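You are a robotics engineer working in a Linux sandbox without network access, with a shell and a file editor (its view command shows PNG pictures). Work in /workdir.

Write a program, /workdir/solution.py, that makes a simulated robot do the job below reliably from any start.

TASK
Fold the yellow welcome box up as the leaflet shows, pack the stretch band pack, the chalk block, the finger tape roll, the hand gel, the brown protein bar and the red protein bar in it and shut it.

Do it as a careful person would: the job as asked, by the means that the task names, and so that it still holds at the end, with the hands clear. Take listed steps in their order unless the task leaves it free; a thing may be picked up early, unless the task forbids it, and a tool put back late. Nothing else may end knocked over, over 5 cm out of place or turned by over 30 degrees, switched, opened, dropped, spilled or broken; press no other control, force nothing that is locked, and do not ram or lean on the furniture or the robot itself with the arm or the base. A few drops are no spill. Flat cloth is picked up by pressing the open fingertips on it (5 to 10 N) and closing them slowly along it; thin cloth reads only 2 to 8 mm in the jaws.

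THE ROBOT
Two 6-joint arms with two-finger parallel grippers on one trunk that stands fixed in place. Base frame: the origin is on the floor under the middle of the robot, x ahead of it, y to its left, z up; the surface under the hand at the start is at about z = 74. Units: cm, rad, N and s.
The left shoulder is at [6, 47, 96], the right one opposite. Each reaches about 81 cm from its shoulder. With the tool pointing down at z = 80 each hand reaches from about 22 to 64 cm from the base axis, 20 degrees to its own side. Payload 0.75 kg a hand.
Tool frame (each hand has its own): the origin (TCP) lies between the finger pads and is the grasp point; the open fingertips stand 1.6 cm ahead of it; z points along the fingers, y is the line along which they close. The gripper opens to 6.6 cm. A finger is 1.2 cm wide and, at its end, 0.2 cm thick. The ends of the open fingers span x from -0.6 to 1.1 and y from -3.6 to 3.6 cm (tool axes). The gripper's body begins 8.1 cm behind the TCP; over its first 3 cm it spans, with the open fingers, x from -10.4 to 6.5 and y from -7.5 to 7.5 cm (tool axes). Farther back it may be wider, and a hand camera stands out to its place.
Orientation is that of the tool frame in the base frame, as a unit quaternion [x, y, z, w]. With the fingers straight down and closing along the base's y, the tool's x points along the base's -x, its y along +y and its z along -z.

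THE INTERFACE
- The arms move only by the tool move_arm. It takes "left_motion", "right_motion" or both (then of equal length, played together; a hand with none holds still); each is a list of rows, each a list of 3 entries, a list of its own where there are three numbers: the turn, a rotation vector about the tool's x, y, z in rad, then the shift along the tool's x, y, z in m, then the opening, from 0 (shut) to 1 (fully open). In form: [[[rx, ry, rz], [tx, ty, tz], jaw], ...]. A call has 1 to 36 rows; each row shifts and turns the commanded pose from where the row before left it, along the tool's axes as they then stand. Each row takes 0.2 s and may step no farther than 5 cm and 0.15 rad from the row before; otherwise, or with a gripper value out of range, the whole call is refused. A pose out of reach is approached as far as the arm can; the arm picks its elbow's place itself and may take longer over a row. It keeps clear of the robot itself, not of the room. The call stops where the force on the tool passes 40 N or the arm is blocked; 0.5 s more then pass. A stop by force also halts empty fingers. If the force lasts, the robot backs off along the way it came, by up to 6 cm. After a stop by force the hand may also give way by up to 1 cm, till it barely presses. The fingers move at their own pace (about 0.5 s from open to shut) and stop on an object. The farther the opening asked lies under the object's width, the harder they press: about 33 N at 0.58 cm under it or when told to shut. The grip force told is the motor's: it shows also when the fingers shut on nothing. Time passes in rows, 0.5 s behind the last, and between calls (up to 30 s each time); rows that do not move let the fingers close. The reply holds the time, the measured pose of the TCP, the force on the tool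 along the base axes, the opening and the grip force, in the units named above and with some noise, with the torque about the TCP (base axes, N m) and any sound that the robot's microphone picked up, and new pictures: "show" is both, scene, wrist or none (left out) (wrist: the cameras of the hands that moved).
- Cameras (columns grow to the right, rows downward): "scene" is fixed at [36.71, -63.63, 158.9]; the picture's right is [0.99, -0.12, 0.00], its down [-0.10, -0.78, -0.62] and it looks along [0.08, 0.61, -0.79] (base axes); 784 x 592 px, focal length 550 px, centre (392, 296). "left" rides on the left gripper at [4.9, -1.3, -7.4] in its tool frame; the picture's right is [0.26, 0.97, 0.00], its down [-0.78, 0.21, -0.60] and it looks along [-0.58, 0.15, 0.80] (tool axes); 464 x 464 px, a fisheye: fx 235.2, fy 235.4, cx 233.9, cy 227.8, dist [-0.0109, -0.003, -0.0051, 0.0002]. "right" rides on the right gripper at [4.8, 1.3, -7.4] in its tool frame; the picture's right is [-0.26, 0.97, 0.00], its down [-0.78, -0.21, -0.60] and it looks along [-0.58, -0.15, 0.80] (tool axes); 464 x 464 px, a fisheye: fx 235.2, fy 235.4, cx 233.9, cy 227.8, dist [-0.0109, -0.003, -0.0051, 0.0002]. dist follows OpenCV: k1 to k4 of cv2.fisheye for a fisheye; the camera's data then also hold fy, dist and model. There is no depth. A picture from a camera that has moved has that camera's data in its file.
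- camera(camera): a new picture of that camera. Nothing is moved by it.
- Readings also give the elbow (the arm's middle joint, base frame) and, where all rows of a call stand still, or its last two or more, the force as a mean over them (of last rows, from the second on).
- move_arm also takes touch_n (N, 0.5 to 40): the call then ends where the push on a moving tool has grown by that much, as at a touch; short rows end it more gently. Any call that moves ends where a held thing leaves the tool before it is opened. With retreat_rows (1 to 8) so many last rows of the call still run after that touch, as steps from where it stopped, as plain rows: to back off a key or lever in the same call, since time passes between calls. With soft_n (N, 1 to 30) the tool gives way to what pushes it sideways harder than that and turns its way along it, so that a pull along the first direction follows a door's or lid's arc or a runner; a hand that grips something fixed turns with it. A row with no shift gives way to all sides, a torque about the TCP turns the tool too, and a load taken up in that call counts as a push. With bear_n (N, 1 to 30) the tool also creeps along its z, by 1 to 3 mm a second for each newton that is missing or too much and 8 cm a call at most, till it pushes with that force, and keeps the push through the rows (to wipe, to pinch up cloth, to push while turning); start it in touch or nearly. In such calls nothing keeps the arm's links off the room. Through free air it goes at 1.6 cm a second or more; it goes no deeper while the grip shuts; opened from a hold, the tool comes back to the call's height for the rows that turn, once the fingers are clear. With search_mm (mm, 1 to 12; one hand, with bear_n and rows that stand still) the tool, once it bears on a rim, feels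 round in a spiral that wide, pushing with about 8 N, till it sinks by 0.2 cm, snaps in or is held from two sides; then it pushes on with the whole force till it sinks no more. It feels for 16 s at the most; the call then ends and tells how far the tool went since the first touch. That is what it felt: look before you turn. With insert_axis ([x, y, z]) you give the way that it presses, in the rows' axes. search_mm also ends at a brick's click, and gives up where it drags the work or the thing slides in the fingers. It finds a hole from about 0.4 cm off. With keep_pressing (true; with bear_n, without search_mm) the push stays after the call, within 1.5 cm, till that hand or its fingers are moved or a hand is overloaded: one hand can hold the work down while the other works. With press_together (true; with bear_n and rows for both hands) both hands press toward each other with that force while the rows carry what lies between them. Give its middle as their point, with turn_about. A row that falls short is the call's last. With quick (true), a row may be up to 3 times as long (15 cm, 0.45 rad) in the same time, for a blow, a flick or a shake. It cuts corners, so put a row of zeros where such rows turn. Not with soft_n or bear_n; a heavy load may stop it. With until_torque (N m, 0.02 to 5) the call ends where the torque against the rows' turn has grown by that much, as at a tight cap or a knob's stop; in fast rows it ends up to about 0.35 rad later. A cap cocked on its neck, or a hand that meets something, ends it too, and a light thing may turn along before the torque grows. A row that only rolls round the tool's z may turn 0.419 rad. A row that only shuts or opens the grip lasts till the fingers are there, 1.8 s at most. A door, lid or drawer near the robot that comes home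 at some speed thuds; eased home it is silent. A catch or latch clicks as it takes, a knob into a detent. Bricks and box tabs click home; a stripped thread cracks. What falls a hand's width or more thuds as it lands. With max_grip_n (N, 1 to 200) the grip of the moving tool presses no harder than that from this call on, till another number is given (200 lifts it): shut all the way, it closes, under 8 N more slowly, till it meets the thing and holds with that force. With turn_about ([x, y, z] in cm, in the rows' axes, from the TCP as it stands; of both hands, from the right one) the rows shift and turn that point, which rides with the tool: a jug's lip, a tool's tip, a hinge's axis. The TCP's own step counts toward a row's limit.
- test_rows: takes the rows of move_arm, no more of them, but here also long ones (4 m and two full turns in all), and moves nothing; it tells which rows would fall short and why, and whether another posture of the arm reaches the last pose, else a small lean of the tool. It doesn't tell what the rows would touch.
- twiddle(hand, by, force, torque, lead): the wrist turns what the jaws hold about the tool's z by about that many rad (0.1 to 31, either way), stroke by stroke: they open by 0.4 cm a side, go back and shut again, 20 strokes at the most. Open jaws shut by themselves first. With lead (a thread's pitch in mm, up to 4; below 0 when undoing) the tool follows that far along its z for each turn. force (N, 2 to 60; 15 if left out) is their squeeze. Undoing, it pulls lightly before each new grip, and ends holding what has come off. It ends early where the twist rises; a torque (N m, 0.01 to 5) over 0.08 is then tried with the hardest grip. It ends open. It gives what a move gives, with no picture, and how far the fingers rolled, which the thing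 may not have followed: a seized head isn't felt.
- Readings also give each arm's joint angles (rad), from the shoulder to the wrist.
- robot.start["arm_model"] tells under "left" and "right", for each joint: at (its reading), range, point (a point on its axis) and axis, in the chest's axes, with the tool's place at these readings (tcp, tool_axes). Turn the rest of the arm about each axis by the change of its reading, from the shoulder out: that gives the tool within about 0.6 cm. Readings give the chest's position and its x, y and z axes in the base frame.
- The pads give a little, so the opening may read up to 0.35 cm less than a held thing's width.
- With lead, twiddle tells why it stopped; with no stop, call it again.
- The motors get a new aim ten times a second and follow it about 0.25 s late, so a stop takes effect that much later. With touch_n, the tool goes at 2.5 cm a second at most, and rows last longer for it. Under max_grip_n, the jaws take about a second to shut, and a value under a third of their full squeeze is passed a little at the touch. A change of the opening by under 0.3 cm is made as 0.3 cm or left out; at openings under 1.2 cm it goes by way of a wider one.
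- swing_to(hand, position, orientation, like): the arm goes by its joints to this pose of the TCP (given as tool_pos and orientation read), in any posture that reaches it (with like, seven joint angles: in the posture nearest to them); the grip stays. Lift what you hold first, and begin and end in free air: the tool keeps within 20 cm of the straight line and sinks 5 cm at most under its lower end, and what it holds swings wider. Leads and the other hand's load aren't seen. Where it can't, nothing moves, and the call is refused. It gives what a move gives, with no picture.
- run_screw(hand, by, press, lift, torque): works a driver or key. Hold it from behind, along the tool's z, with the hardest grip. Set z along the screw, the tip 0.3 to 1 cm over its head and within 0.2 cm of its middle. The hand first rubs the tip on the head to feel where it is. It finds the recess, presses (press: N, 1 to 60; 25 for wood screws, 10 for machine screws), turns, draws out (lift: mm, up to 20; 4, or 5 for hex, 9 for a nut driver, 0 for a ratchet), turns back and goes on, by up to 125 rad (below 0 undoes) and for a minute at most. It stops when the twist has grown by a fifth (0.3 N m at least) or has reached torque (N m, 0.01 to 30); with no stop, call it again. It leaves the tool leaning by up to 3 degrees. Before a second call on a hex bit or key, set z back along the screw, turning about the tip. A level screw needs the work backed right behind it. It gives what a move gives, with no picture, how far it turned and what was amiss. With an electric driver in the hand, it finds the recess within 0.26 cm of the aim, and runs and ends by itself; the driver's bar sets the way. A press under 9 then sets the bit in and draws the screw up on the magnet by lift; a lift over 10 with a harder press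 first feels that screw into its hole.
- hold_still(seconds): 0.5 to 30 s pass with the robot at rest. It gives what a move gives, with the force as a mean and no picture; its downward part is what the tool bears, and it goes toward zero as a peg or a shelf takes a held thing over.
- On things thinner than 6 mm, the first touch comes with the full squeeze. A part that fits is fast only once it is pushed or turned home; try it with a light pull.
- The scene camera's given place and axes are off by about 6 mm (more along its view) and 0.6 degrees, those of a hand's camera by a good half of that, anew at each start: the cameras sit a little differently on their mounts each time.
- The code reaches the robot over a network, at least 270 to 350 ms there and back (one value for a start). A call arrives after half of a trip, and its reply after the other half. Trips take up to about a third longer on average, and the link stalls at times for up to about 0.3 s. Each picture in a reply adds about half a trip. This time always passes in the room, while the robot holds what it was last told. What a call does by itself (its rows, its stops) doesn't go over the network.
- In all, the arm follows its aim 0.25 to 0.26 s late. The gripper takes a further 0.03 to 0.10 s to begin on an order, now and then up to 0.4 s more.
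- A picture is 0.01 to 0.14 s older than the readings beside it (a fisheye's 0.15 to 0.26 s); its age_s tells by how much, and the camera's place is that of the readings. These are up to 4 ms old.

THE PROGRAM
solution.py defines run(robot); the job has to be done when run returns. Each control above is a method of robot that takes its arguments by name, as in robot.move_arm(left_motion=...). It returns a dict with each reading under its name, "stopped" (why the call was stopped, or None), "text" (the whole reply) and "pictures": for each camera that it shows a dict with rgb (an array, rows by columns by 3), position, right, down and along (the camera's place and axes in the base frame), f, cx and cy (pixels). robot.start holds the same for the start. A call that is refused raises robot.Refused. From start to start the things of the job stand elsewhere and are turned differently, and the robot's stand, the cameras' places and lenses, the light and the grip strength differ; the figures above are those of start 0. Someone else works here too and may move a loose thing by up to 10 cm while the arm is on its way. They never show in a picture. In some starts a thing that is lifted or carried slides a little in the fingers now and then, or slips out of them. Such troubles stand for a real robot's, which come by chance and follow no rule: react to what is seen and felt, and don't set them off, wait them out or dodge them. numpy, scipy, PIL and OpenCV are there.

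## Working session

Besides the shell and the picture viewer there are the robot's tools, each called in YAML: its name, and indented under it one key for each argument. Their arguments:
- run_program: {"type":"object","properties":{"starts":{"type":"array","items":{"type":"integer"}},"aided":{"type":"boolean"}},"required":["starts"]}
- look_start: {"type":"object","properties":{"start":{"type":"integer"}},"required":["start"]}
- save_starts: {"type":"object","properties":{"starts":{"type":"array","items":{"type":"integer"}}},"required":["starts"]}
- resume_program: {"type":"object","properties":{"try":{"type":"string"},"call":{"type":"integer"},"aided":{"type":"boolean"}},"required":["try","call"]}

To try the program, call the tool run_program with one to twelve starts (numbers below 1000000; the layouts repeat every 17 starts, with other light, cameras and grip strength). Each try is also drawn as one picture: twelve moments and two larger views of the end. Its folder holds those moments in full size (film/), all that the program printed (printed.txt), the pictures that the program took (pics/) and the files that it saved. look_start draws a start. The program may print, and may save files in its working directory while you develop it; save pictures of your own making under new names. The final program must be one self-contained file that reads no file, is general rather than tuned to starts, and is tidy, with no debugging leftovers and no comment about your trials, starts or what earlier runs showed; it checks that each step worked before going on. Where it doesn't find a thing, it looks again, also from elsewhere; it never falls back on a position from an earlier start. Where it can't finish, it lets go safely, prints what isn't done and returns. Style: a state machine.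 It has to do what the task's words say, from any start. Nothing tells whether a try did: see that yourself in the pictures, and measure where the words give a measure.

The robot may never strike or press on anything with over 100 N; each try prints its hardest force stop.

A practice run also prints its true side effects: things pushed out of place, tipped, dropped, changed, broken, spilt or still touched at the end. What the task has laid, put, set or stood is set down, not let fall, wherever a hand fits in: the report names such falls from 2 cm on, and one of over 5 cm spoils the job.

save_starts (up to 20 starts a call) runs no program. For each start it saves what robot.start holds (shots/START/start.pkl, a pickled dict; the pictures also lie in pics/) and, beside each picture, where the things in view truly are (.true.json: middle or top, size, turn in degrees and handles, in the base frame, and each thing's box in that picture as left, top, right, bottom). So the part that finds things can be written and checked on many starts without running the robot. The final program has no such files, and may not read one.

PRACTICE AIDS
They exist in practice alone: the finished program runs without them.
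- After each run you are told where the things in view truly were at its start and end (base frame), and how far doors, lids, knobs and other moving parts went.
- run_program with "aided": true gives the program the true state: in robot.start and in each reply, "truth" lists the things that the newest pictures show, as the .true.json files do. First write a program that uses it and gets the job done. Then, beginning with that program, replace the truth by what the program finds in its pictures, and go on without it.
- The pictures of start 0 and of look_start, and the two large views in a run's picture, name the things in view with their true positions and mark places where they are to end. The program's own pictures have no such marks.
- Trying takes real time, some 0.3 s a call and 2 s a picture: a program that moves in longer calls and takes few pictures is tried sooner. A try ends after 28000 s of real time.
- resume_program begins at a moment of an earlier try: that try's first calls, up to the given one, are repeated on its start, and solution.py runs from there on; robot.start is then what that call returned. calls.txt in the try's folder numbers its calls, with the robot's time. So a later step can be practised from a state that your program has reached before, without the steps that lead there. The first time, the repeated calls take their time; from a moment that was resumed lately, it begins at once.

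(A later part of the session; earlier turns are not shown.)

```bash
cd /workdir && cat dev/sight.py dev/plan.py
```

```text
class View:
    """A picture with its camera."""

    def __init__(self, picture):
        self.rgb = np.asarray(picture['rgb'])
        self.eye = np.array(picture['position'], float)
        self.R = Rotation.from_matrix(np.stack([picture[k] for k in ('right', 'down', 'along')], 1)).as_matrix()
        self.focal = np.array([picture['f'], picture.get('fy', picture['f'])])
        self.centre = np.array([picture['cx'], picture['cy']])
        self.lens = picture['dist'] if picture.get('model') == 'fisheye' else None
        self.smooth = cv2.GaussianBlur(self.rgb.astype(np.float32), (0, 0), 0.8)
        self.light = self.smooth[..., :2].mean(-1)

    @cached_property
    def tint(self):
        """How red, blue and light each pixel is, as logarithms."""
        r, g, b = np.moveaxis(np.log(self.smooth + 4), -1, 0)
        return np.stack([r - g, b - g, g], -1)

    @cached_property
    def card(self):
        """+1 where a pixel shows card, -1 where it shows something else, 0 where it is too dark to tell."""
        r, g, b = np.moveaxis(self.smooth, -1, 0) + 1
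        yellow = np.clip((0.52 - b / self.light.clip(1)) / 0.1, -1, 1)
        yellow = np.minimum(yellow, np.clip((0.19 - np.abs(g / r - 0.8)) / 0.05, -1, 1))
        return (yellow * np.clip((self.light - 45) / 25, 0, 1)).astype(np.float32)

    def bend(self, angle):
        return angle * (1 + sum(k * angle ** (2 * n + 2) for n, k in enumerate(self.lens)))

    def project(self, points):
        d = (points - self.eye) @ self.R
        r = np.maximum(np.linalg.norm(d[..., :2], axis=-1), 1e-9)
        if self.lens is None:
            scale = 1 / np.maximum(d[..., 2], 1e-3)
        else:
            scale = self.bend(np.minimum(np.arctan2(r, d[..., 2]), 1.5)) / r
        return self.centre + self.focal * d[..., :2] * scale[..., None]

    def rays(self, pixels):
        xy = (pixels - self.centre) / self.focal
        r = np.maximum(np.linalg.norm(xy, axis=-1), 1e-9)
        angle = np.arctan(r) if self.lens is None else np.minimum(r, 1.4)
        for _ in range(0 if self.lens is None else 5):
            angle = np.minimum(angle + r - self.bend(angle), 1.5)
        return np.concatenate([xy * (np.sin(angle) / r)[..., None], np.cos(angle)[..., None]], -1) @ self.R.T

    def shows(self, pixels, margin=4):
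        inside = ((pixels > margin) & (pixels < np.array(self.light.shape[::-1]) - margin)).all(-1)
        return inside if self.lens is None else inside & (np.linalg.norm(pixels - self.centre, axis=-1) < 245 - margin)

    @staticmethod
    def sample(image, pixels):
        pixels = pixels.astype(np.float32)
        return cv2.remap(image, pixels[..., 0], pixels[..., 1], cv2.INTER_LINEAR)


def table_tint(views, box):
    """The bare table's tint around the box."""
    around = np.array([box(u, v) for u in np.arange(-20, 20) for v in np.arange(-30, 25)])[None]
    tints = []
    for view in views:
        pixels = view.project(around)
        bare = view.shows(pixels) & (view.sample(view.card, pixels) < -0.9) & (view.sample(view.light, pixels) > 80)
        tints.append(view.sample(view.tint, pixels)[bare])
    return np.median(np.vstack(tints), 0)


def outline_in(view, box):
    """The points of the box's outline that a view shows against its surroundings, and the panels they belong to."""
    frames = box.frames
    points, outward = [], []
    for name, (R, t) in frames.items():
        flat, normals, _ = EDGES[name]
        facing = np.sign(((view.eye - t) @ R)[2] - CARD / 2)
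        points.append((flat + UP * facing * CARD / 2) @ R.T + t)
        outward.append(normals @ R.T)
    points, outward = np.vstack(points), np.vstack(outward)
    along = np.vstack([np.cross(EDGES[name][1], UP) @ R.T for name, (R, t) in frames.items()])
    pixels = view.project(points)
    tangent = view.project(points + along * 0.05) - pixels
    size = np.linalg.norm(tangent, axis=1).clip(1e-6)
    normal = tangent[:, ::-1] * [1, -1] / size[:, None]
    normal *= np.sign(((view.project(points + outward * 0.05) - pixels) * normal).sum(1))[:, None]
    keep = view.shows(pixels)
    for offset, covered in ((7, False), (3, False), (-5, True)):
        keep &= np.isfinite(box.depth(view.eye, view.rays(pixels + normal * offset))) == covered
    return points[keep], pixels[keep], normal[keep], np.minimum(size[keep] / 0.4, 1.5), EDGE_OWNERS[keep]


def match_outline(view, pixels, normal, reach):
    """How far along each normal the card ends in the picture, and how clearly."""
    width = max(3, reach // 3)
    steps = np.arange(-reach - width, reach + width + 1)
    line = pixels[:, None] + normal[:, None] * steps[:, None]
    profile = view.sample(view.card, line) * view.shows(line, 0)
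    total = np.c_[np.zeros(len(pixels)), np.cumsum(profile, 1)]
    at = np.arange(width, len(steps) - width)
    inside, outside = (total[:, at] - total[:, at - width]) / width, (total[:, at + width + 1] - total[:, at + 1]) / width
    score = (inside - outside) / 2
    best = np.argmax(score - 0.25 * (steps[at] / reach) ** 2, 1).clip(1, len(at) - 2)
    rows = np.arange(len(pixels))
    before, here, after = (score[rows, best + k] for k in (-1, 0, 1))
    fine = np.clip(0.5 * (before - after) / np.minimum(before - 2 * here + after, -1e-3), -0.5, 0.5)
    return steps[at][best] + fine, np.clip((here - 0.55) / 0.25, 0, 1)


LOOSE = (2.0, 2.0, 1.5, 0.06, 0.06, 0.1)
ON_TABLE = (2.0, 2.0, 0.1, 0.004, 0.004, 0.15)


def fit_outline(view, box, spread=ON_TABLE, reaches=(40, 30, 22, 15, 10, 7, 5, 4, 4), slack=MappingProxyType({})):
    """Move the box, and bend its folds within their slack in degrees, till its outline lies on the one in the picture.

    Also gives the share of the outline that agrees, and the covariance."""
    prior = np.r_[spread, np.radians(list(slack.values()))]
    moved = np.zeros(len(prior))
    for reach in reaches:
        points, pixels, normal, size, owners = outline_in(view, box)
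        if len(points) < 10:
            return box, 0.0, np.diag(prior ** 2)
        miss, clear = match_outline(view, pixels, normal, reach)
        slope = np.stack([((view.project(points + e * 0.01) - pixels) * normal).sum(1) for e in np.eye(3)], 1) / 0.01
        bends = [np.cross(points - Hinge(box, name).middle, slope) @ Hinge(box, name).axis * np.isin(owners, carried_by(name))
                 for name in slack]
        J, step = np.column_stack([slope, np.cross(points - box.p, slope), *bends]), np.zeros(len(prior))
        for scale in (reach, reach / 2, reach / 4):
            weight = clear * size / (1 + ((miss - J @ step) / scale) ** 2) ** 2 / (8 * scale ** 2)
            H = J.T @ (J * weight[:, None]) + np.diag(prior ** -2)
            step = np.linalg.solve(H, J.T @ (weight * miss) - moved / prior ** 2)
        moved += step
        box = Box(rot(step[3:6]) @ box.R, box.p + step[:3], box.folds)
        box = box.folded({name: box.folds[name] + bend for name, bend in zip(slack, np.degrees(step[6:]))})
    seen = np.abs(view.sample(view.card, (pixels - normal * 5)[None]) * view.sample(view.card, (pixels + normal * 5)[None]))[0] > 0.5
    agree = (clear > 0.3) & (np.abs(miss) < 2.5)
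    return box, (agree & seen).sum() / max(seen.sum(), 10), np.linalg.inv(H)


def silhouette(view, box, names):
    mask = np.zeros(view.light.shape, np.uint8)
    for name, face in product(names, (-1, 1)):
        R, t = box.frames[name]
        pixels = view.project((EDGES[name][0] + UP * face * CARD * 0.4) @ R.T + t)
        cv2.fillPoly(mask, [np.round(pixels * 8).astype(np.int32)], 1, shift=3)
    return mask


def measure_fold(view, box, name):
    """The fold's angle that best explains the picture; where the picture cannot tell, the one nearest to the model's."""
    moving = carried_by(name)
    open_ground = view.card * (1 - silhouette(view, box, set(PANELS) - set(moving)))
    angles = box.folds[name] + np.arange(-120, 121, 1.5)
    angles = angles[(angles > -1.5) & (angles < 125)]
    scores = [(open_ground * silhouette(view, box.folded({name: angle}), moving)).sum() for angle in angles]
    return max(0.0, angles[np.argmax(scores - 5 * np.abs(angles - box.folds[name]))])


def search_box(view, box, span, turn):
    """The place on the table, within span cm and turn degrees of the box's, that best explains the card in a view."""
    inside, outside = [], []
    for name, (R, t) in box.frames.items():
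        points, normals, crease = (part[::4] for part in EDGES[name])
        if PANELS[name].width > 2:
            inside.append((points - normals * 1.1) @ R.T + t)
            outside.append((points + normals * 1.3)[~crease] @ R.T + t)
    inside, outside = np.vstack(inside), np.vstack(outside)
    bare = outside[~np.isfinite(box.depth(view.eye, outside - view.eye))]
    steps = np.arange(-span, span + 0.1, 1.5)
    shifts = np.stack(np.meshgrid(steps, steps, [0.0]), -1).reshape(-1, 1, 3)
    best, best_score = box, -np.inf
    for angle in np.arange(-turn, turn + 0.1, 5):
        score = np.zeros(len(shifts))
        for points, sign in ((inside, 1), (bare, -1)):
            pixels = view.project(box.p + (points - box.p) @ spin(UP, angle).T + shifts)
            score += sign * ((view.sample(view.card, pixels) + 0.3) * view.shows(pixels)).mean(1)
        if score.max() > best_score:
            best, best_score = flat_box(*(box.p + shifts[np.argmax(score), 0])[:2], box.yaw + angle, box.folds), score.max()
    return best


FINGER_END = np.array([[1.16, 1.03, 0.1], [0.95, 0.0, 1.6], [-0.1, 0.0, 1.6], [-0.61, 0.13, 0.1]])


def find_mount(picture, arm):
    """How far the hand camera sits from its given place (tool axes), told by the open fingertips; None if unseen."""
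    view = View(picture)
    R, p = arm.told
    view.eye, view.R = (view.eye - p) @ R, R.T @ view.R
    light = cv2.GaussianBlur(view.rgb.max(-1).astype(np.float32), (0, 0), 0.7) + 20
    shifts = np.stack(np.meshgrid(*[np.arange(-28, 28.1, 0.5)] * 2), -1).reshape(-1, 1, 2)
    slopes, found = [], []
    for side in (-1, 1):
        corners = (FINGER_END + [0, arm.opening / 2, 0]) * [1, side, 1]
        points = np.vstack([np.linspace(a, b, 10)[1:-1] for a, b in zip(corners[:-1], corners[1:])])
        pixels = view.project(points)
        along = view.project(points + np.repeat(np.diff(corners, axis=0), 8, 0) * 0.01) - pixels
        normal = along[:, ::-1] * [-side, side] / np.linalg.norm(along, axis=1)[:, None]
        outside, inside = (view.sample(light, pixels + shifts + normal * k) for k in (1.2, -1.2))
        contrast = (outside - inside).mean(1)
        best = np.argmax(contrast)
        if np.percentile(np.log(outside[best] / inside[best]), 20) < 0.3:
            return None
        found.append(shifts[best, 0])
        slopes.append(np.stack([(view.project(points - e * 0.1) - pixels).mean(0) / 0.1 for e in np.eye(3)], 1))
    return np.linalg.lstsq(np.vstack(slopes), np.concatenate(found), rcond=None)[0]


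def flat_box(x, y, yaw, folds=None):
    return Box(spin(UP, yaw), [x, y, TABLE], folds)


def calibrate(arms, sightings, box):
    """Joint offsets and camera turns from fits (arm, joint angles, box, covariance) of the blank lying still."""
    spread = np.r_[np.tile(np.radians([0.9, 0.6, 0.6, 2.5, 2.0, 2.5, 0.35, 0.35, 0.35]), 2), 5, 5, 20]
    weights = [np.linalg.cholesky(np.linalg.inv(C / 4 + np.diag([0.06] * 3 + [0.002] * 3) ** 2)).T
               for _, _, _, C in sightings]

    def misses(x):
        x = x * spread
        true = flat_box(box.p[0] + x[18], box.p[1] + x[19], box.yaw + x[20])
        out = [x / spread]
        for (arm, q, seen, _), weight in zip(sightings, weights):
            own = x[9 * arms.index(arm):][:9]
            (R0, p0), (R1, p1) = arm.kin.forward(q), arm.kin.forward(q + own[:6])
            turn = R0 @ rot(own[6:]).T @ R1.T
            out.append(weight @ np.r_[seen.p - p0 - turn @ (true.p - p1), rotvec(seen.R @ true.R.T @ turn.T)])
        return np.concatenate(out)

    best = least_squares(misses, np.zeros(21), loss='soft_l1')
    if best.cost > 60:
        raise Setback('the pictures of the blank do not agree')
    x = best.x * spread
    for k, arm in enumerate(arms):
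        arm.offset, arm.camera_turn = x[9 * k:9 * k + 6], rot(x[9 * k + 6:9 * k + 9])
    return flat_box(box.p[0] + x[18], box.p[1] + x[19], box.yaw + x[20])


ARM_REACH = 60.2
WRIST = 20.0
STAND_FRONT, STAND_TOP = 19.5, 83.8
FAR_LIMIT = 64.0
ENOUGH, TOO_TIGHT = 1.5, -0.6
FINGER_BALLS = np.array([[0.3, 0.4, 0.0, 0.7], [0.2, 0.9, -1.6, 1.2], [0, 1.4, -3.7, 1.8], [0, 1.6, -6.0, 2.2]])
BODY_BALLS = np.array([[0, y, -8.9, 2.7] for y in (-5.7, -2.9, 0, 2.9, 5.7)]
                      + [[4.9, 0, -8.3, 2.5], [-5, 0, -12.3, 2.3], [-8.2, 0, -11, 3.1],
                         [0, 0, -13, 3.8], [0, 0, -17, 3.4], [0, 0, -WRIST, 3.7]])
TIP_BALLS = 4


def balls(arm, poses):
    """Balls (x, y, z, radius) that wrap the hand and forearm in each pose; those at the fingertips come first."""
    out = []
    for R, p, jaw, _ in poses:
        finger = FINGER_BALLS + [0, jaw / 2, 0, 0]
        hand = np.vstack([np.stack([finger, finger * [1, -1, 1, 1]], 1).reshape(-1, 4), BODY_BALLS])
        hand[:, :3] = hand[:, :3] @ R.T + p
        span = hand[-1, :3] - arm.kin.shoulder
        rise = np.sqrt(max(ARM_REACH ** 2 - span @ span, 0)) / 2
        toward_elbow = unit(UP * rise - span / 2)
        out.append(np.vstack([hand] + [np.r_[hand[-1, :3] + toward_elbow * d, 3.2] for d in (6, 12, 18)]))
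    return np.array(out)


def gap_between(a, b):
    a, b = a.reshape(-1, 4), b.reshape(-1, 4)
    return (np.linalg.norm(a[:, None, :3] - b[:, :3], axis=-1) - a[:, None, 3] - b[:, 3]).min()


def gap_to_box(body, box, skip=()):
    body, gap = body.reshape(-1, 4), np.inf
    for name, (R, t) in box.frames.items():
        panel = PANELS[name]
        if name not in skip and box.heights[name] > TABLE + 0.8:
            own = (body[:, :3] - t) @ R
            beside = (own[:, :2] @ panel.normals.T - panel.offsets).max(1).clip(0)
            gap = min(gap, (np.hypot(beside, own[:, 2] - CARD / 2) - body[:, 3]).min() - CARD / 2)
    return gap


def margins(arm, poses, box, skip=(), far=FAR_LIMIT):
    """What is to spare, in cm, in reach and toward the table, the robot's stand, the leaflet and the box."""
    body = balls(arm, poses)
    upper = body[:, TIP_BALLS:].reshape(-1, 4)
    wrists = np.array([p - R[:, 2] * WRIST for R, p, _, _ in poses])
    off_stand = np.hypot((upper[:, 0] - STAND_FRONT).clip(0), (upper[:, 2] - STAND_TOP).clip(0))
    return np.array([(ARM_REACH - np.linalg.norm(wrists - arm.kin.shoulder, axis=1).max() - 1.0) * 0.7,
                     (upper[:, 2] - upper[:, 3]).min() - TABLE,
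                     (off_stand - upper[:, 3]).min(),
                     far - (upper[:, 0] + upper[:, 3] - 0.5 * (upper[:, 2] - TABLE)).max(),
                     gap_to_box(body, box, skip)])


def followable(arm, poses):
    q = arm.kin.solve(*poses[0][:2])[0]
    for R, p, _, load in poses:
        q, miss = arm.kin.inverse(R, p, q)
        if miss > 0.02 or q[1] + max(arm.give(q, load)[1], 0.02) > 1.16 or q[4] < 0.22 or abs(q[5]) > 2.98:
            return False
    return True


class Candidate:
    """One way for an arm to do something; its poses are worked out and checked only when asked for."""

    def __init__(self, arm, option, poses_of, box, limits):
        self.arm, self.option, self.poses_of, self.box, self.limits = arm, option, poses_of, box, limits

    @cached_property
    def poses(self):
        return self.poses_of(*self.option)

    @cached_property
    def spare(self):
        ends = self.poses[::max(1, len(self.poses) - 1)]
        approach = [above(pose, self.box, part) for pose in ends for part in (0.25, 0.6)]
        return margins(self.arm, self.poses + approach, self.box, **self.limits).min()

    @cached_property
    def body(self):
        return balls(self.arm, self.poses + [above(pose, self.box) for pose in self.poses])

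    @cached_property
    def followable(self):
        return followable(self.arm, self.poses)


def candidates(arm, options, poses_of, box, **limits):
    return [Candidate(arm, option, poses_of, box, limits) for option in options]


def choose(dislike, *groups):
    """One candidate from each group: the least disliked ones that leave enough room, to each other as well."""
    best, best_rating = None, -np.inf
    rated = [(dislike(*(value for one in team for value in one.option)), team) for team in product(*groups)]
    for cost, team in sorted(rated, key=lambda entry: entry[0]):
        needed = max(best_rating + cost, TOO_TIGHT)
        if needed >= ENOUGH:
            break
        if all(one.spare > needed for one in team):
            spare = min([one.spare for one in team] + [gap_between(a.body, b.body) - 1.5 for a, b in combinations(team, 2)])
            if spare > needed and all(one.followable for one in team):
                best, best_rating = team, min(spare, ENOUGH) - cost
    if best is None:
        raise Setback('a place is out of reach')
    return [value for one in best for value in one.option]


def above(pose, box, part=1.0):
    """The pose drawn up, and a little back along the fingers, till they clear the box."""
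    lowest = min((pose.p + pose.R @ lowest_corner(pose.R, y))[2] for y in (-3.3, 3.3))
    rise = max(0.0, max(TABLE + 8.5, box.top + 2.5) - lowest) * part
    slant = pose.R[:, 2] * [1, 1, 0]
    return Pose(pose.R, pose.p + (UP - slant * min(1.0, 0.3 / max(np.linalg.norm(slant), 1e-6))) * rise, pose.jaw)


class Hinge:
    """A panel's hinge as it lies in the room: out points along the unfolded panel, up the way it folds."""

    def __init__(self, box, name):
        panel = PANELS[name]
        R, t = box.frames[panel.parent]
        self.middle, self.axis, self.out, self.up = R @ panel.pivot + t, R @ panel.axis, R @ panel.out, R @ UP
        self.width = {'front': 11.2, 'rim': 6.0}.get(name, panel.width)
        self.length = np.ptp(panel.outline @ panel.axis[:2])

    def radial(self, degrees):
        return spin(self.axis, degrees) @ self.out

    def point(self, along, radius, degrees, behind=0.0):
        """A point beside the panel's back when it is folded by so many degrees."""
        return self.middle + self.axis * along + self.radial(degrees) * radius - self.radial(degrees + 90) * behind

    def tool(self, arm, tilt, lean, flip=1):
        """Jaws across a level hinge, leant along it away from the shoulder and tilted about it; and the outer finger."""
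        away = self.axis * np.sign(self.axis @ (self.middle - arm.kin.shoulder))
        R = spin(self.axis, tilt) @ tool_axes(leaning(away, lean), x=-away * flip)
        return R, np.sign(R[:, 1] @ self.out)

    def torque(self, degrees, rest):
        """About what the crease resists with, in N cm."""
        return CREASE_TORQUE * self.length * np.clip((degrees - rest) / (18 + 0.6 * max(rest, 0)), 0, 1)


CREASE_TORQUE = 1.1


def rest_after(peak):
    return 0.63 * (peak - 10)


FINGER_TIP = np.array([[-0.1, 0.0, 1.6], [0.95, 0.0, 1.6], [0.95, 0.2, 1.6], [-0.1, 0.2, 1.6]])
FINGER_TAPER = np.array([[-0.3, 0.0, -1], [0.14, 0.0, -1], [0.14, 0.5, -1], [-0.3, 0.5, -1]])


def tip_against(R, finger, point, push, edgeward, depth):
    """Where a fingertip's middle lies when the finger, so deep inside a panel's free edge, pushes on it at a point."""
    mirror = np.array([1, finger, 1])
    corners = ((FINGER_TIP - FINGER_TIP.mean(0)) * mirror) @ R.T
    taper = (FINGER_TAPER * mirror) @ R.T
    hull = np.vstack([corners, corners + taper * (depth / (taper @ edgeward).clip(0.6))[:, None]])
    return point - push * (hull @ push).max()


def with_tip_at(R, jaw, finger, tip, force=(0, 0, 0)):
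    reach = R @ ((FINGER_TIP.mean(0) + [0, jaw / 2, 0]) * [1, finger, 1])
    return Pose(R, tip - reach, float(jaw), np.r_[force, np.cross(reach, force)])
```

```bash
cd /workdir && sed -n 1,300p dev/hands.py
```

```text
DIG, THRUST = 10.0, 11.0
ROLLED = ('front', 'rim', 'inner')
ROLLED_UP = dict.fromkeys(ROLLED + ('near side', 'far side', 'near front ear', 'far front ear'), 90.0)
SPRUNG_OPEN = {**ROLLED_UP, 'front': 50.0, 'rim': 42.0, 'inner': 62.0}
HALF_ROLLED = {**SPRUNG_OPEN, 'inner': 18.0}
FINGER_BALL_COUNT = 2 * len(FINGER_BALLS)


class Hands:
    """Both hands and what they know of the box: getting about, looking, sliding the card and holding it down."""

    def __init__(self, robot):
        self.rig = Rig(robot)
        self.left, self.right = self.rig.arms
        self.box = flat_box(40, -8, 0)
        self.holder = self.placed = None
        self.ease = 0.0

    def other(self, arm):
        return self.right if arm is self.left else self.left

    def move(self, ways, **options):
        if not self.rig.move(ways, **options):
            raise Setback('an arm was stopped')

    def go(self, arm, *way, **options):
        self.move({arm: way}, **options)

    def note_folds(self, folds):
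        self.box = self.box.folded(folds)

    def lift(self, arm):
        if arm is self.holder:
            self.holder = None
        self.rig.go(arm, Pose(), above(Pose(*arm.aim, arm.jaw), self.box))
        if arm.lost or np.linalg.norm(arm.p - arm.aim[1]) > 2.5:
            self.rig.swing(arm, arm.R, arm.p + UP * 1.5)

    def travel(self, arm, pose):
        """Go to a pose over the top of everything; the other hand makes room if it is in the way."""
        if arm.lost or arm is self.holder:
            self.lift(arm)
        start, goal = above(Pose(*arm.aim, arm.jaw), self.box), above(pose, self.box)
        q0, q1 = arm.kin.inverse(start.R, start.p, arm.q)[0], arm.kin.solve(goal.R, goal.p)[0]
        stages = np.linspace(0, 1, 3 + int(np.abs(q1 - q0).max() / 0.27))[1:-1]
        way = [start] + [above(Pose(*arm.kin.forward(q0 + (q1 - q0) * t), pose.jaw), self.box) for t in stages] + [goal, pose]
        other = self.other(arm)
        if gap_between(balls(arm, way[1:]), balls(other, [Pose(*other.aim, other.jaw)])) < 0.7:
            self.park(other)
        self.go(arm, *way, turn=0.14)
        if np.linalg.norm(arm.p - pose.p) > 1.6:
            arm.lost = True
            raise Setback(f'the {arm.name} hand is not where it was sent')

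    def park(self, arm):
        p = np.array([33, np.sign(arm.kin.shoulder[1]) * 32, TABLE + 20])
        if np.linalg.norm(arm.aim[1] - p) > 1:
            self.travel(arm, Pose(tool_axes(-UP, x=-level(p - arm.kin.shoulder)), p, FULL_OPENING))

    def sight_blank(self, arm):
        """Fits of the flat blank in pictures from several postures, for the calibration."""
        self.park(self.other(arm))
        side, shots, mounts = np.sign(arm.kin.shoulder[1]), [], []
        for (u, v, z), lean, bank, roll in (((0, 5, 15), 10, 0, 0), ((-8, 2, 11), 0, 15, 60),
                                            ((6, 8, 12), 30, -15, -50), ((8, -6, 11), 35, 10, 30)):
            p = self.box(u, v * side - 6, z)
            away = level(p - arm.kin.shoulder)
            R = spin(away, bank * side) @ tool_axes(leaning(away, lean), x=-away) @ spin(UP, roll * side)
            beyond = np.linalg.norm(p - R[:, 2] * WRIST - arm.kin.shoulder) - ARM_REACH + 2.5
            self.travel(arm, Pose(R, p - away * max(beyond, 0), FULL_OPENING))
            picture = self.rig.picture(arm)
            shots.append((View(picture), arm.told[0], arm.q_now))
            mounts.append(find_mount(picture, arm))
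        arm.camera_shift = np.median([mount for mount in mounts if mount is not None] or [np.zeros(3)], 0)
        sightings = []
        for view, R, q in shots:
            view.eye = view.eye + R @ arm.camera_shift
            starts = [self.box, *self.box.around(), search_box(view, self.box, 4.5, 5)]
            seen, agreement, covariance = max((fit_outline(view, start, LOOSE) for start in starts), key=lambda fit: fit[1])
            if agreement > 0.8:
                sightings.append((arm, q, seen, covariance))
        if len(sightings) < 3:
            raise Setback(f'the {arm.name} camera does not find the blank')
        arm.table_tint = table_tint([view for view, _, _ in shots], self.box)
        return sightings

    def calibrate(self):
        for arm in self.rig.arms:
            arm.offset, arm.camera_turn = np.zeros(6), np.eye(3)
            arm.read(self.rig.reply)
            arm.rebase()
        self.box = calibrate(self.rig.arms, self.sight_blank(self.left) + self.sight_blank(self.right), self.box)
        for arm in self.rig.arms:
            arm.read(self.rig.reply)
            arm.rebase()

    def view(self, arm):
        return arm.view(self.rig.picture(arm))

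    def view_down(self, arm, point, height=13):
        """A picture from over a point of the table."""
        away = level(point - arm.kin.shoulder)

        def poses(lean, back):
            return [Pose(tool_axes(leaning(away, lean), x=-away), point + UP * height + away * (4 - back), FULL_OPENING)]
        options = product(range(10, 50, 5), (0, 4, 8, 12))
        option = choose(lambda lean, back: lean / 100 + back / 10, candidates(arm, options, poses, self.box))
        self.travel(arm, poses(*option)[0])
        return self.view(arm)

    def locate(self, view, folds=(), shapes=({},)):
        """Bring the box's place and these folds up to date from a picture; tells how far the box has moved.

        Where the box may have one of several shapes, the one that fits best is taken."""
        def fitted(box):
            slack = {name: 4 for name, angle in box.folds.items() if angle > 3}
            if 3 < box.folds['front'] < 80:
                slack.update(front=10, inner=15)
            bent, agreement, _ = fit_outline(view, box, slack=slack | dict.fromkeys(folds, 25))
            for name in folds:
                box = box.folded({name: measure_fold(view, bent.folded({name: box.folds[name]}), name)})
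                bent = bent.folded({name: box.folds[name]})
            if folds:
                bent, agreement, _ = fit_outline(view, bent, reaches=(10, 7, 5, 4), slack=slack | dict.fromkeys(folds, 4))
            return agreement, flat_box(*bent.p[:2], bent.yaw, box.folds)

        def rating(fit):
            return fit[0] - np.linalg.norm(fit[1].p - self.box.p) / 20
        agreement, box = max((fitted(self.box.folded(shape)) for shape in shapes), key=rating)
        if agreement < 0.75:
            found = [search_box(view, self.box.folded(shape), 12, 30) for shape in shapes]
            better, elsewhere = max(map(fitted, found), key=rating)
            if better < 0.85:
                better, elsewhere = max((better, elsewhere), *map(fitted, elsewhere.around()), key=rating)
            if better > agreement + 0.15:
                agreement, box = better, elsewhere
        if agreement < 0.45:
            raise Setback('the box is not seen as expected')
        moved = max(np.linalg.norm(box(u, v) - self.box(u, v)) for u, v in product((-10, 10), (-8, 8)))
        self.box = box
        return moved

    def survey(self, arm, u, v, folds=(), shapes=({},)):
        self.locate(self.view_down(arm, self.box(u, v)), folds, shapes)

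    def confirm(self, arm):
        """A last look before the hand goes to work."""
        if self.locate(self.view(arm)) > 2.0:
            raise Setback('the box has moved')

    def pressing(self, arm, point, lean, roll, bank=0.0, force=0.0):
        away = level(point - arm.kin.shoulder)
        R = spin(away, bank) @ tool_axes(leaning(away, lean), x=-away) @ spin(UP, roll)
        return touching(R, point, force=-UP * force)

    def drag(self, goal, spots, traction):
        """Slide the card to a goal with fingertips on it, at spots {arm: (u, v)}.

        The card follows only a share {arm: traction} of a finger's way, so the fingers go farther. Gives the shares found."""
        start = self.box
        turn = (goal.yaw - start.yaw + 180) % 360 - 180
        ways, tracks = {}, {}
        for arm, spot in spots.items():
            shift = goal(*spot) - start(*spot)
            slip = unit(shift) * min(np.linalg.norm(shift) * (1 / traction[arm] - 1) + 0.15, 6.0)
            tracks[arm] = track = [flat_box(*(start.p + (goal.p - start.p) * t)[:2], start.yaw + turn * t)(*spot, CARD)
                                   + slip * (t - 0.5) for t in np.linspace(0, 1, 9)]

            def poses(lean, roll, k=0):
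                return [self.pressing(arm, track[k], lean, roll)]
            option = choose(lambda lean, roll: lean / 200 - min(0, margins(arm, poses(lean, roll, -1), goal).min() - 1),
                            candidates(arm, product(range(10, 41, 5), (-30, 0, 30)), poses, start))
            first = poses(*option)[0]
            ways[arm] = [first] + [touching(first.R, point - UP * 0.1, force=unit(shift) * 4.5 * (k > 0) - UP * 9)
                                   for k, point in enumerate(track)]
            self.travel(arm, above(first, start))
        watcher = list(spots)[-1]
        self.confirm(watcher)
        self.move({arm: [raised(way[0], 1.0)] for arm, way in ways.items()})
        self.move({arm: way[:2] for arm, way in ways.items()}, step=0.6)
        self.move({arm: [pose._replace(p=pose.p + UP * np.clip(arm.p[2] - way[0].p[2], -0.3, 0.3)) for pose in way[2:]]
                   for arm, way in ways.items()}, step=2.0)
        self.box = goal
        lifted = {arm: raised(Pose(arm.aim[0], arm.p, 0.0), 1.0) for arm in ways}
        self.move({arm: [pose, above(pose, self.box)] for arm, pose in lifted.items()})
        self.survey(watcher, 0, -14 if watcher is self.right else 0)
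        strokes = {arm: track[-1] - track[0] for arm, track in tracks.items()}
        return {arm: np.clip(((self.box(*spots[arm]) - start(*spots[arm])) @ stroke + 3 * traction[arm]) / (stroke @ stroke + 3), 0.4, 1)
                for arm, stroke in strokes.items()}

    def straddle_front(self, arm, goal, height):
        """Set the open jaws astride the front wall; gives their pose for when the box is at a goal."""
        def poses(lean):
            return [with_tip_at(Hinge(box, 'front').tool(arm, 0, lean)[0], 3.4, 0, box(0, 8.3, height)) for box in (self.box, goal)]
        option = choose(lambda lean: lean / 20, candidates(arm, product(range(0, 36, 5)), poses, self.box, skip=PANELS))
        self.travel(arm, above(poses(*option)[0], self.box))
        self.confirm(arm)
        start, end = poses(*option)
        self.go(arm, above(start, self.box))
        self.rig.settle(arm)
        self.go(arm, start, step=1.5)
        return end

    def haul(self, arm, goal):
        """Slide the box to a goal, held by its front wall."""
        end = self.straddle_front(arm, goal, 3.8)
        self.go(arm, Pose(jaw=0.0), rest=3, max_grip_n=20)
        if arm.opening < 0.55:
            raise Setback('the jaws miss the front wall')
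        self.go(arm, end._replace(jaw=0.0), step=1.2, turn=0.05, rest=1)
        self.box = goal
        self.go(arm, Pose(jaw=3.4), rest=2, max_grip_n=200)
        self.lift(arm)
        self.survey(arm, 0, 2)

    def lies_near(self, place, slack):
        return np.linalg.norm(self.box.p[:2] - place[:2]) < slack and abs(self.box.yaw - place[2]) < 2.5 * slack

    def place(self, place):
        """Bring the card to a place (x, y, yaw) on the table, unless it lies there."""
        x, y, yaw = place
        spots = {self.left: (0, -5 * (self.box.folds['rim'] > 25)) if self.box.folds['front'] > 10 else (-2, 12), self.right: (0, -22)}
        reaching = [arm for arm, spot in spots.items() if apart(self.box(*spot), arm.kin.shoulder) < 70]
        if len(reaching) == 1 and self.box.folds['inner'] < 80:
            self.drag(flat_box(x, y, self.box.yaw, self.box.folds), {reaching[0]: (0, -5)}, {reaching[0]: 0.97})
        turning = abs(self.box.yaw - yaw) * 0.3 / max(np.linalg.norm(self.box.p[:2] - [x, y]), 1)
        traction = dict.fromkeys(spots, np.interp(turning, (0, 1), (0.97, 0.68)))
        for slack in (1.8 if place == self.placed else 1.0, 0.9, 1.0, 1.2, 1.5, 2.0):
            if self.lies_near(place, slack):
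                self.placed = place
                return
            if slack < 2.0 and self.box.folds['inner'] > 80:
                self.haul(self.left, flat_box(x, y, yaw, self.box.folds))
            elif slack < 2.0:
                traction = self.drag(flat_box(x, y, yaw, self.box.folds), spots, traction)
        raise Setback('the card does not slide to its place')

    def set_to_work(self, arm, options, poses, skip, dislike, panel, unease, force, later=None):
        """Bring a hand over the start of its work, and press a flat panel down with the other where unease(point) is least."""
        other, force = self.other(arm), force - self.ease
        corners = PANELS[panel].outline
        spots = product(*[np.linspace(low + 1.9, high - 1.9, 8) for low, high in zip(corners.min(0), corners.max(0))])
        points = [self.box(*spot, CARD) for spot in spots]
        works = candidates(arm, options, lambda *option: poses(*option, count=6), self.box, skip=skip)
        works = sorted((work for work in works if work.spare > TOO_TIGHT),
                       key=lambda work: dislike(*work.option) - min(work.spare, ENOUGH))[:24]
        uneases = {(work.option, k): unease(point, *work.option) for work in works for k, point in enumerate(points)}
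        likely = sorted(range(len(points)), key=lambda k: min((uneases[work.option, k] for work in works), default=0)
                        + max(0, np.linalg.norm((points[k] - other.kin.shoulder)[:2]) - 67) / 3)[:21]

        def hold(k, lean, roll, bank, push=0.0):
            return self.pressing(other, points[k] - UP * 0.1 * (push > 0), lean, roll, bank, push)

        def cost(*values):
            option, (k, lean, roll, bank) = values[:-4], values[-4:]
            return dislike(*option) + uneases[option, k] + lean / 200 + 0.5 * (lean > 40) + abs(roll) / 500 + abs(bank) / 100
        holds = candidates(other, product(likely, range(10, 48, 6), range(-90, 91, 30), (-15, 0, 15)),
                           lambda *option: [hold(*option, force)], later or self.box)
        values = choose(cost, works, holds)
        option, grip = values[:-4], values[-4:]
        self.travel(arm, above(poses(*option, count=6)[0], self.box))
        self.travel(other, raised(hold(*grip), 0.8))
        pressed = self.rig.go(other, hold(*grip), hold(*grip, force - 9), step=0.5, rest=1)
        missing = np.clip(force - np.linalg.norm(other.force), -5, 10)
        if not (pressed and self.rig.go(other, hold(*grip, force - 9 + missing))):
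            self.ease = min(self.ease + 2, 6)
            raise Setback('the holding hand was stopped')
        self.holder = other
        self.confirm(arm)
        return option


class Folder(Hands):
    """The folds."""

    def edge_pose(self, arm, hinge, along, tilt, lean, flip, angle, push=0.0, outside=0.0, down=0.0):
        """The outer fingertip against a flap's edge. It turns with the flap, for it slips off at a slant of 45 degrees."""
        R, outer = hinge.tool(arm, -min(tilt, 37 - angle), lean, flip)
        lift = hinge.radial(angle + 90) * hinge.torque(angle, 0) / hinge.width * (push > 0)
        force = lift - hinge.radial(angle) * push - UP * down
        return touching(R, hinge.point(along, hinge.width + outside, angle, CARD / 2), FULL_OPENING, outer, force)

    def start_flap(self, arm, hinge, option, peak):
        """Raise a flat flap by friction, with a fingertip pushed hard against its edge, till the crease takes a set.

        Gives how far from its expected place the edge was felt."""
        def pose(*how):
            return self.edge_pose(arm, hinge, *option, *how)
        self.go(arm, raised(pose(0, 0, 1.0), 0.7))
        self.rig.settle(arm, 0.3, 1)
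        self.go(arm, pose(0, 0, 1.0, 4), step=0.7, rest=1)
        arm.relieve(17)
        felt = UP * np.clip(arm.held_up, -0.5, 0.25)
        hinge.middle = hinge.middle + felt
        self.go(arm, pose(0, 5, -0.1, 1.5), step=0.6, rest=1)
        farther = hinge.out * np.clip((arm.p - pose(0).p) @ hinge.out, -0.4, 0.3)
        hinge.middle, felt = hinge.middle + farther, felt + farther
        holding = Pose(load=self.holder.load)
```

```bash
cd /workdir && sed -n 301,581p dev/hands.py
```

```text
        bracing = Pose(load=holding.load + np.r_[hinge.out * THRUST * 0.3, 0, 0, 0])
        self.move({arm: [pose(0, 0, 0.5, 3), pose(0, 0, 0.5, DIG), pose(0, THRUST, 0, DIG)],
                   self.holder: [holding] * 3 + [bracing]}, step=0.7)
        self.go(arm, *[pose(angle, THRUST) for angle in np.linspace(4, peak, 5)], step=1.2)
        self.move({arm: [pose(22, THRUST / 2), pose(12, 0, 1.2)], self.holder: [holding]}, step=0.8)
        return felt

    def sweep_poses(self, arm, name, peak, along, tilt, lean, flip, count):
        """Poses in which the outer finger's pad gets under a flap's raised edge and takes it over to a peak angle."""
        hinge, rest = Hinge(self.box, name), self.box.folds[name]
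        R, outer = hinge.tool(arm, -tilt, lean, flip)
        flush = 88 - tilt
        first = min(hinge.width * np.sin(np.radians(min(rest, 90))), 1.7)
        poses = []
        for angle in np.linspace(rest, peak, count):
            depth = max(first, np.interp(angle, (30, flush), (0.0, 1.7)))
            tip = hinge.point(along, hinge.width, angle, CARD / 2) - hinge.radial(max(angle, flush)) * depth
            push = hinge.radial(angle + 90) * hinge.torque(angle, rest) / (hinge.width - depth * (angle > flush))
            thrust = -hinge.radial(angle) * np.interp(angle, (30, 60), (4, 0)) - UP * 3 * (tip[2] < TABLE + 0.3)
            poses.append(touching(R, tip, FULL_OPENING, outer, push + thrust))
        return [Pose(R, poses[0].p + hinge.out * 1.2, FULL_OPENING, poses[0].load * [0, 0, 1, 0, 0, 0])] + poses

    def fold_flap(self, arm, name, alongs, panel, peak, hold=31, press=0, dwell=0, slant=10):
        """Fold a flap about its level hinge to a peak angle, from which it springs back part of the way.

        The front wall is started at its rim, where two creases share the bend."""
        flat = bool(self.box.folds[name] < 20)
        if flat:
            self.note_folds(dict.fromkeys(ROLLED if name == 'front' else [name], 0.0))
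        hinge = Hinge(self.box, name)
        first_hinge, first_peak = (Hinge(self.box, 'rim'), 43) if name == 'front' else (Hinge(self.box, name), 36)

        def poses(*option, count):
            return self.sweep_poses(arm, name, peak, *option, count)

        def all_poses(*option, count):
            first, *rest = poses(*option, count=count)
            return [first] + [self.edge_pose(arm, first_hinge, *option, first_peak)] * flat + rest

        def dislike(along, tilt, lean, flip):
            return alongs.index(along) / 10 + abs(tilt - slant) / 20 + lean / 100 - flip / 10

        def unease(point, along, *_):
            edge, lift = hinge.point(along, hinge.width, 0), hinge.torque(90, 0) / hinge.width
            centre = ((point * hold - edge * lift) / (hold - lift) - self.box.p) @ self.box.R
            tipping = (PANELS[panel].normals @ centre[:2] - PANELS[panel].offsets).max()
            return abs((point - edge) @ hinge.axis) / 12 + max(0, tipping + 0.7)
        option = self.set_to_work(arm, product(alongs, (slant, 15), range(0, 46, 5), (1, -1)), all_poses, carried_by(name),
                                  dislike, panel, unease, hold)
        felt = np.zeros(3)
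        if flat:
            first_hinge = Hinge(self.box, 'rim' if name == 'front' else name)
            felt = self.start_flap(arm, first_hinge, option, first_peak)
            self.note_folds({name: np.degrees(0.9 / hinge.width)} | ({'inner': 18} if name == 'front' else {}))
        way = [pose._replace(p=pose.p + felt) for pose in poses(*option, count=15)]
        self.go(arm, way[0], step=1.5)
        arm.relieve(17)
        self.go(arm, *way[1:], step=0.8)
        if press:
            self.go(arm, Pose(load=arm.load * (1 + press / np.linalg.norm(arm.load[:3]))))
        if dwell:
            self.rig.wait(dwell)
        self.note_folds({name: max(self.box.folds[name], rest_after(peak))})
        self.go(arm, *[raised(pose, 0.3) for pose in poses(*option, count=5)[:0:-1]], step=1.5)
        self.lift(arm)

    def ear_poses(self, name, angles, z, flip):
        """Poses in which the jaws hold an ear by its top edge as it goes round its upright hinge."""
        hinge = Hinge(self.box.folded({PANELS[name].parent: 88}), name)
        return [with_tip_at(tool_axes(z, y=hinge.radial(angle + 90) * flip), 0.0, 0, hinge.point(0, 3.6, angle) + UP * 1.1)
                for angle in angles]

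    def turn_ear(self, arm, name, peak):
        rest = self.box.folds[name]
        away = Hinge(self.box, name).middle - arm.kin.shoulder

        def poses(lean, flip, count):
            way = self.ear_poses(name, np.linspace(rest, peak, count), leaning(away, lean), flip)
            return [way[0]._replace(jaw=4.5)] + way
        lean, flip = self.set_to_work(arm, product(range(0, 16, 5), (-1, 1)), poses, carried_by(PANELS[name].parent),
                                      lambda lean, flip: lean / 12, 'base',
                                      lambda point, *_: np.linalg.norm(point - self.box.p) / 20, 28)
        way = poses(lean, flip, count=13)
        self.go(arm, way[0], step=2)
        self.grip_card(arm, way[1], name)
        self.go(arm, *way[2:], step=1.0)
        self.rig.wait(10)
        self.note_folds({name: rest_after(peak)})
        back = self.ear_poses(name, np.linspace(peak, rest_after(peak), 6), leaning(away, lean), flip)
        self.go(arm, *back, back[-1]._replace(jaw=3.0), rest=2, step=1.5, max_grip_n=200)
        self.lift(arm)

    def grip_card(self, arm, pose, name):
        self.go(arm, pose, rest=3, max_grip_n=20)
        if not 0.1 < arm.opening < 0.8:
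            raise Setback(f'the jaws miss the {name}')

    def roll_pose(self, arm, along, lean, total, thrust):
        """The inner finger stands the front wall up and rolls the inner wall over, the outer one behind the wall.

        It pushes close to the rim, so that the first of the rim's two creases takes its share of the bend."""
        front, rest = Hinge(self.box, 'front'), self.box.folds['front']
        wall = min(total, 90)
        box = self.box.folded({'front': wall, 'rim': min(total - wall, 90), 'inner': max(total - wall - 90, 0)})
        hinge, angle = Hinge(box, 'inner'), box.folds['inner']
        R, outer = front.tool(arm, -np.interp(total, (120, 175), (32, 0)), lean)
        radius = np.interp(total, (50, 85, 130, 205, 243), (3.7, 0.3, 0.9, 0.9, 3.7))
        point, push = hinge.point(along, radius, angle, CARD / 2), hinge.radial(angle + 90)
        tip = tip_against(R, -outer, point, push, hinge.radial(angle), np.interp(total, (50, 80), (1.6, 0)))
        span = (front.middle - tip) @ front.out + np.interp(total, (170, 215), (1.3, 0.25))
        force = (-front.out * thrust * np.interp(total, (min(rest, 85), 91, 115), (0, 0.4, 1))
                 - UP * np.interp(total, (100, 130, 180, 205, 243), (0, 5, 10.5, 11.5, 8)))
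        return with_tip_at(R, np.clip(span, 0, FULL_OPENING), -outer, tip, force)

    def stand_up_poses(self, arm, along, lean):
        """Poses in which the outer finger stands up a front wall that has been rolled once and has sprung open."""
        front, poses = Hinge(self.box, 'front'), []
        for angle, tilt, jaw in ((32, 45, 6.6), (50, 45, 6.6), (65, 40, 6.6), (80, 30, 6.0), (91, 25, 4.9), (91, 12, 4.7)):
            R, outer = front.tool(arm, -tilt, lean)
            poses.append(with_tip_at(R, jaw, outer, front.point(along, 4.3, angle, 0.3), front.radial(angle + 90) * 3 * (angle > 50)))
        return poses

    def roll_front(self, arm):
        """Roll the front wall over the ears till its tabs catch in their slots.

        A first, firm stroke gives the rim its set. That pushes the ears in, so the hand eases off before it goes on."""
        def poses(along, lean, count):
            if self.box.folds['inner'] > 45:
                return self.stand_up_poses(arm, along, lean)
            return ([self.roll_pose(arm, along, lean, total, 5) for total in np.linspace(self.box.folds['front'] - 8, 180, count)]
                    + [self.roll_pose(arm, along, lean, *how) for how in ((160, 0), (140, -1), (155, 0.4), (170, 0.4), (185, 0.4))])
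        option = self.set_to_work(arm, product((0, -2, 2), range(0, 21, 5)), poses, carried_by('front'),
                                  lambda along, lean: abs(along) / 10 + lean / 100, 'base',
                                  lambda point, along, _: np.abs((point - self.box(along, 0)) @ self.box.R) @ [1 / 8, 1 / 25, 0], 31)
        first, *way = poses(*option, count=20)
        self.go(arm, first)
        self.go(arm, *way, *[self.roll_pose(arm, *option, total, 0.4) for total in (197, 208)], step=0.9)
        if arm.held_up > 1.3:
            raise Setback('the inner wall does not go down')
        self.lift(self.other(arm))
        self.rig.go(arm, *[self.roll_pose(arm, *option, total, 0) for total in (217, 225, 234, 243)], step=0.9)
        self.clamp_front(arm)

    def clamp_front(self, arm):
        """With the jaws astride the front wall: squeeze the inner wall upright, and let it slip down in an ever lighter grip."""
        hinge = Hinge(self.box, 'front')
        self.note_folds(ROLLED_UP)
        for _ in range(8):
            arm.rebase()
            tip = arm.p + arm.R[:, 2] * 1.6
            p = arm.p + hinge.out * ((hinge.middle - tip) @ hinge.out - 0.33) + UP * (TABLE + 1.3 - tip[2])
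            self.rig.go(arm, Pose(p=p, jaw=arm.opening + 0.35 * (arm.jaw == 0), load=np.r_[-UP * 12, 0, 0, 0]), rest=2, step=0.4)
            arm.rebase()
            self.rig.go(arm, Pose(jaw=0.0), rest=6, max_grip_n=200)
            if arm.opening < 1.0:
                break
        arm.rebase()
        for grip, push in ((15, 20), (9, 15), (6, 12)):
            self.rig.go(arm, Pose(load=np.r_[-UP * push, 0, 0, 0]), rest=4, max_grip_n=grip)
        self.rig.go(arm, Pose(), Pose(jaw=FULL_OPENING), rest=1, max_grip_n=200)
        self.lift(arm)

    def clamp_again(self, arm):
        self.straddle_front(arm, self.box, 2.0)
        self.clamp_front(arm)

    def rim_pose(self, arm, force=0.0):
        """The pose in which the shut fingertips lie across the rim of the front wall."""
        away = 2 * level(self.box(0, 8) - arm.kin.shoulder) - self.box.R[:, 1] * np.sign(arm.kin.shoulder[1])
        R = tool_axes(leaning(away, 5), x=-away)
        return with_tip_at(R, 0.0, 0, self.box(0, 8.1, 5.85), leaning(away, 2.5) * force)

    def press_rim(self, arm):
        """Press on the rim, so that the tabs go home."""
        self.travel(arm, above(self.rim_pose(arm), self.box))
        self.confirm(arm)
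        pose = self.rim_pose(arm)
        self.go(arm, raised(pose, 1.2))
        self.rig.settle(arm)
        self.rig.go(arm, pose, self.rim_pose(arm, 22), step=0.5, rest=3)
        self.rig.go(arm, pose, raised(pose, 3))
        self.lift(arm)

    def pinch_poses(self, arm, angles, along, lean):
        """Poses in which the jaws hold the tuck flap as the lid and back wall rise by these angles."""
        poses = []
        for angle in angles:
            lid = min(angle * 0.6, 17)
            box = self.box.folded({'back': angle - lid * 0.75, 'lid': lid})
            R, _ = Hinge(box.folded({'back': 0}), 'lid').tool(arm, angle + box.folds['tuck'] - 90, lean)
            poses.append(with_tip_at(R, 0.0, 0, Hinge(box, 'tuck').point(along, 2.6, box.folds['tuck'])))
        return poses

    def lid_poses(self, arm, states):
        """Poses in which the shut fingers push on the lid's outside, for back wall and lid angles and depths from its edge."""
        away = level(level(self.box(0, -10) - arm.kin.shoulder) + self.box.R[:, 1])
        poses = []
        for back, lid, depth in states:
            R = tool_axes(leaning(away, np.interp(back + lid, (40, 120), (35, 46))), x=-away)
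            hinge = Hinge(self.box.folded({'back': back}), 'lid')
            point, push = hinge.point(0, hinge.width - depth, lid, CARD / 2), hinge.radial(lid + 90)
            tips = [tip_against(R, finger, point, push, hinge.radial(lid), depth) for finger in (-1, 1)]
            poses.append(with_tip_at(R, 0.0, 0, min(tips, key=lambda tip: tip @ push), push))
        return poses

    def behind(self, pose, distance):
        return Pose(pose.R, pose.p - self.box.R[:, 1] * distance, pose.jaw)

    def raise_back(self, arm):
        """Lift the lid by its tuck flap till a finger fits under it, then push it on till the back wall stands."""
        def pinch(along, lean, count):
            way = self.pinch_poses(arm, np.linspace(0, 64, count), along, lean)
            return [way[0]._replace(jaw=5.0)] + way
        option = self.set_to_work(arm, product((0, 3), range(0, 31, 10)), pinch, carried_by('back'),
                                  lambda along, lean: along / 10 + lean / 100, 'base',
                                  lambda point, *_: np.linalg.norm(point - self.box(0, 3)) / 8, 16,
                                  self.box.folded({'back': 90, 'lid': 22}))
        if self.box.folds['back'] < 12:
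            way = pinch(*option, count=9)
            self.go(arm, way[0]._replace(p=way[0].p - way[0].R[:, 2] * 4), way[0], step=2)
            self.grip_card(arm, way[1], 'tuck flap')
            self.go(arm, *way[2:], step=1.5)
            self.go(arm, *way[8:3:-1], way[4]._replace(jaw=5.0), rest=2, max_grip_n=200)
            self.note_folds({'back': 18, 'lid': 0})
            self.lift(arm)
        way = self.lid_poses(arm, [(10, 0, 1), (20, 2, 1.5), (30, 5, 2.5), (45, 8, 3.5), (60, 10, 6), (75, 12, 8), (88, 13, 8), (90, 17, 8)])
        self.travel(arm, self.behind(way[0], 6))
        self.go(arm, *way, step=1.5)
        self.rig.wait(3)
        self.note_folds({'back': 45, 'lid': 0})
        self.go(arm, *way[:1:-1], self.behind(way[2], 7), step=2.5)

    def brace_pose(self, end, height):
        """The pose in which the open fingertips touch the front (1) or back (-1) wall from outside."""
        outward = self.box.R[:, 1] * end
        R = tool_axes(leaning(-outward, 47), x=outward)
        return Pose(R, self.box(0, end * 8.8, height) - R @ np.array([-0.1, 0, 1.6]), FULL_OPENING)

    def corner_pose(self, lid, tuck, push=0.0, hover=0.0):
        """The pose in which one fingertip lies on the lid and the other on the tuck flap, astride their crease."""
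        hinge = Hinge(self.box.folded({'back': 90, 'lid': lid}), 'tuck')
        upper, lower = hinge.point(0, -2.6, 0, CARD / 2 + hover), hinge.point(0, 2.6, tuck, CARD / 2)
        R = tool_axes(np.cross(unit(upper - lower), hinge.axis), x=-self.box.R[:, 0])
        force = hinge.radial(tuck + 90) * push + hinge.up * (hover < 0.5)
        return Pose(R, (upper + lower) / 2 - R @ lowest_corner(R), np.linalg.norm(upper - lower), np.r_[force, 0, 0, 0])

    def tuck_lid_in(self, front, rear):
        """One hand brings the lid over; the other takes it by its corner and leads the tuck flap in behind the front wall."""
        self.travel(front, self.behind(raised(self.brace_pose(1, 3.2), 6), -2))
        self.confirm(front)
        brace = self.brace_pose(1, 3.2)
        self.go(front, self.behind(brace, -1), self.behind(brace, -0.1), step=1.5)
        low = min(self.box.folds['back'] - 10, 28)
        way = self.lid_poses(rear, [(low, 0, 2.5), (45, 8, 3.5), (60, 18, 5), (75, 28, 6), (86, 38, 7), (90, 48, 7), (90, 55, 8), (90, 61, 8)])
        self.travel(rear, self.behind(way[0], 6))
        self.note_folds({'back': 90, 'lid': 61})
        self.go(rear, *way, step=1.5)
        tuck = self.box.folds['tuck']
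        corner = self.corner_pose(62, tuck, hover=0.8)
        self.go(front, self.behind(raised(brace, 3), -5), self.behind(raised(corner, 3), -9), self.behind(raised(corner, 3), -2))
        self.go(front, corner, self.corner_pose(65, tuck + 4, 0.5, 0.3), step=1)
        brace = self.brace_pose(-1, 1.5)
        self.go(rear, self.behind(raised(way[-1], 2), 6), self.behind(raised(brace, 5), 5), self.behind(brace, 2))
        self.go(rear, brace, step=0.7)
        states = [(66, 90, 2.5), (67, 112, 5), (73, 112, 5), (79, 112, 5), (81, 85, 0)]
        way = [self.corner_pose(*state) for state in states]
        self.go(front, *way, self.behind(raised(way[-1], 1), -2), self.behind(raised(way[-1], 5), -3), step=0.6)
        self.note_folds({'back': 88, 'lid': 83, 'tuck': 90})
        self.go(rear, self.behind(brace, 3), self.behind(raised(brace, 9), 7))

    def press_lid(self, arm):
        """Press the lid down with one finger till the other one rests on the front wall; tells whether it got there."""
        def pose(force=0.0):
            return touching(tool_axes(-UP, x=-self.box.R[:, 0]), self.box(0, 6.7, 5.8), 3.0, force=-UP * force)
        self.travel(arm, above(pose(), self.box))
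        self.go(arm, raised(pose(), 2.6))
        self.go(arm, pose(), pose(8), step=0.6, rest=2)
        down = arm.held_up < 0.9
        self.note_folds({'back': 88, 'lid': 92})
        self.lift(arm)
        return down
```

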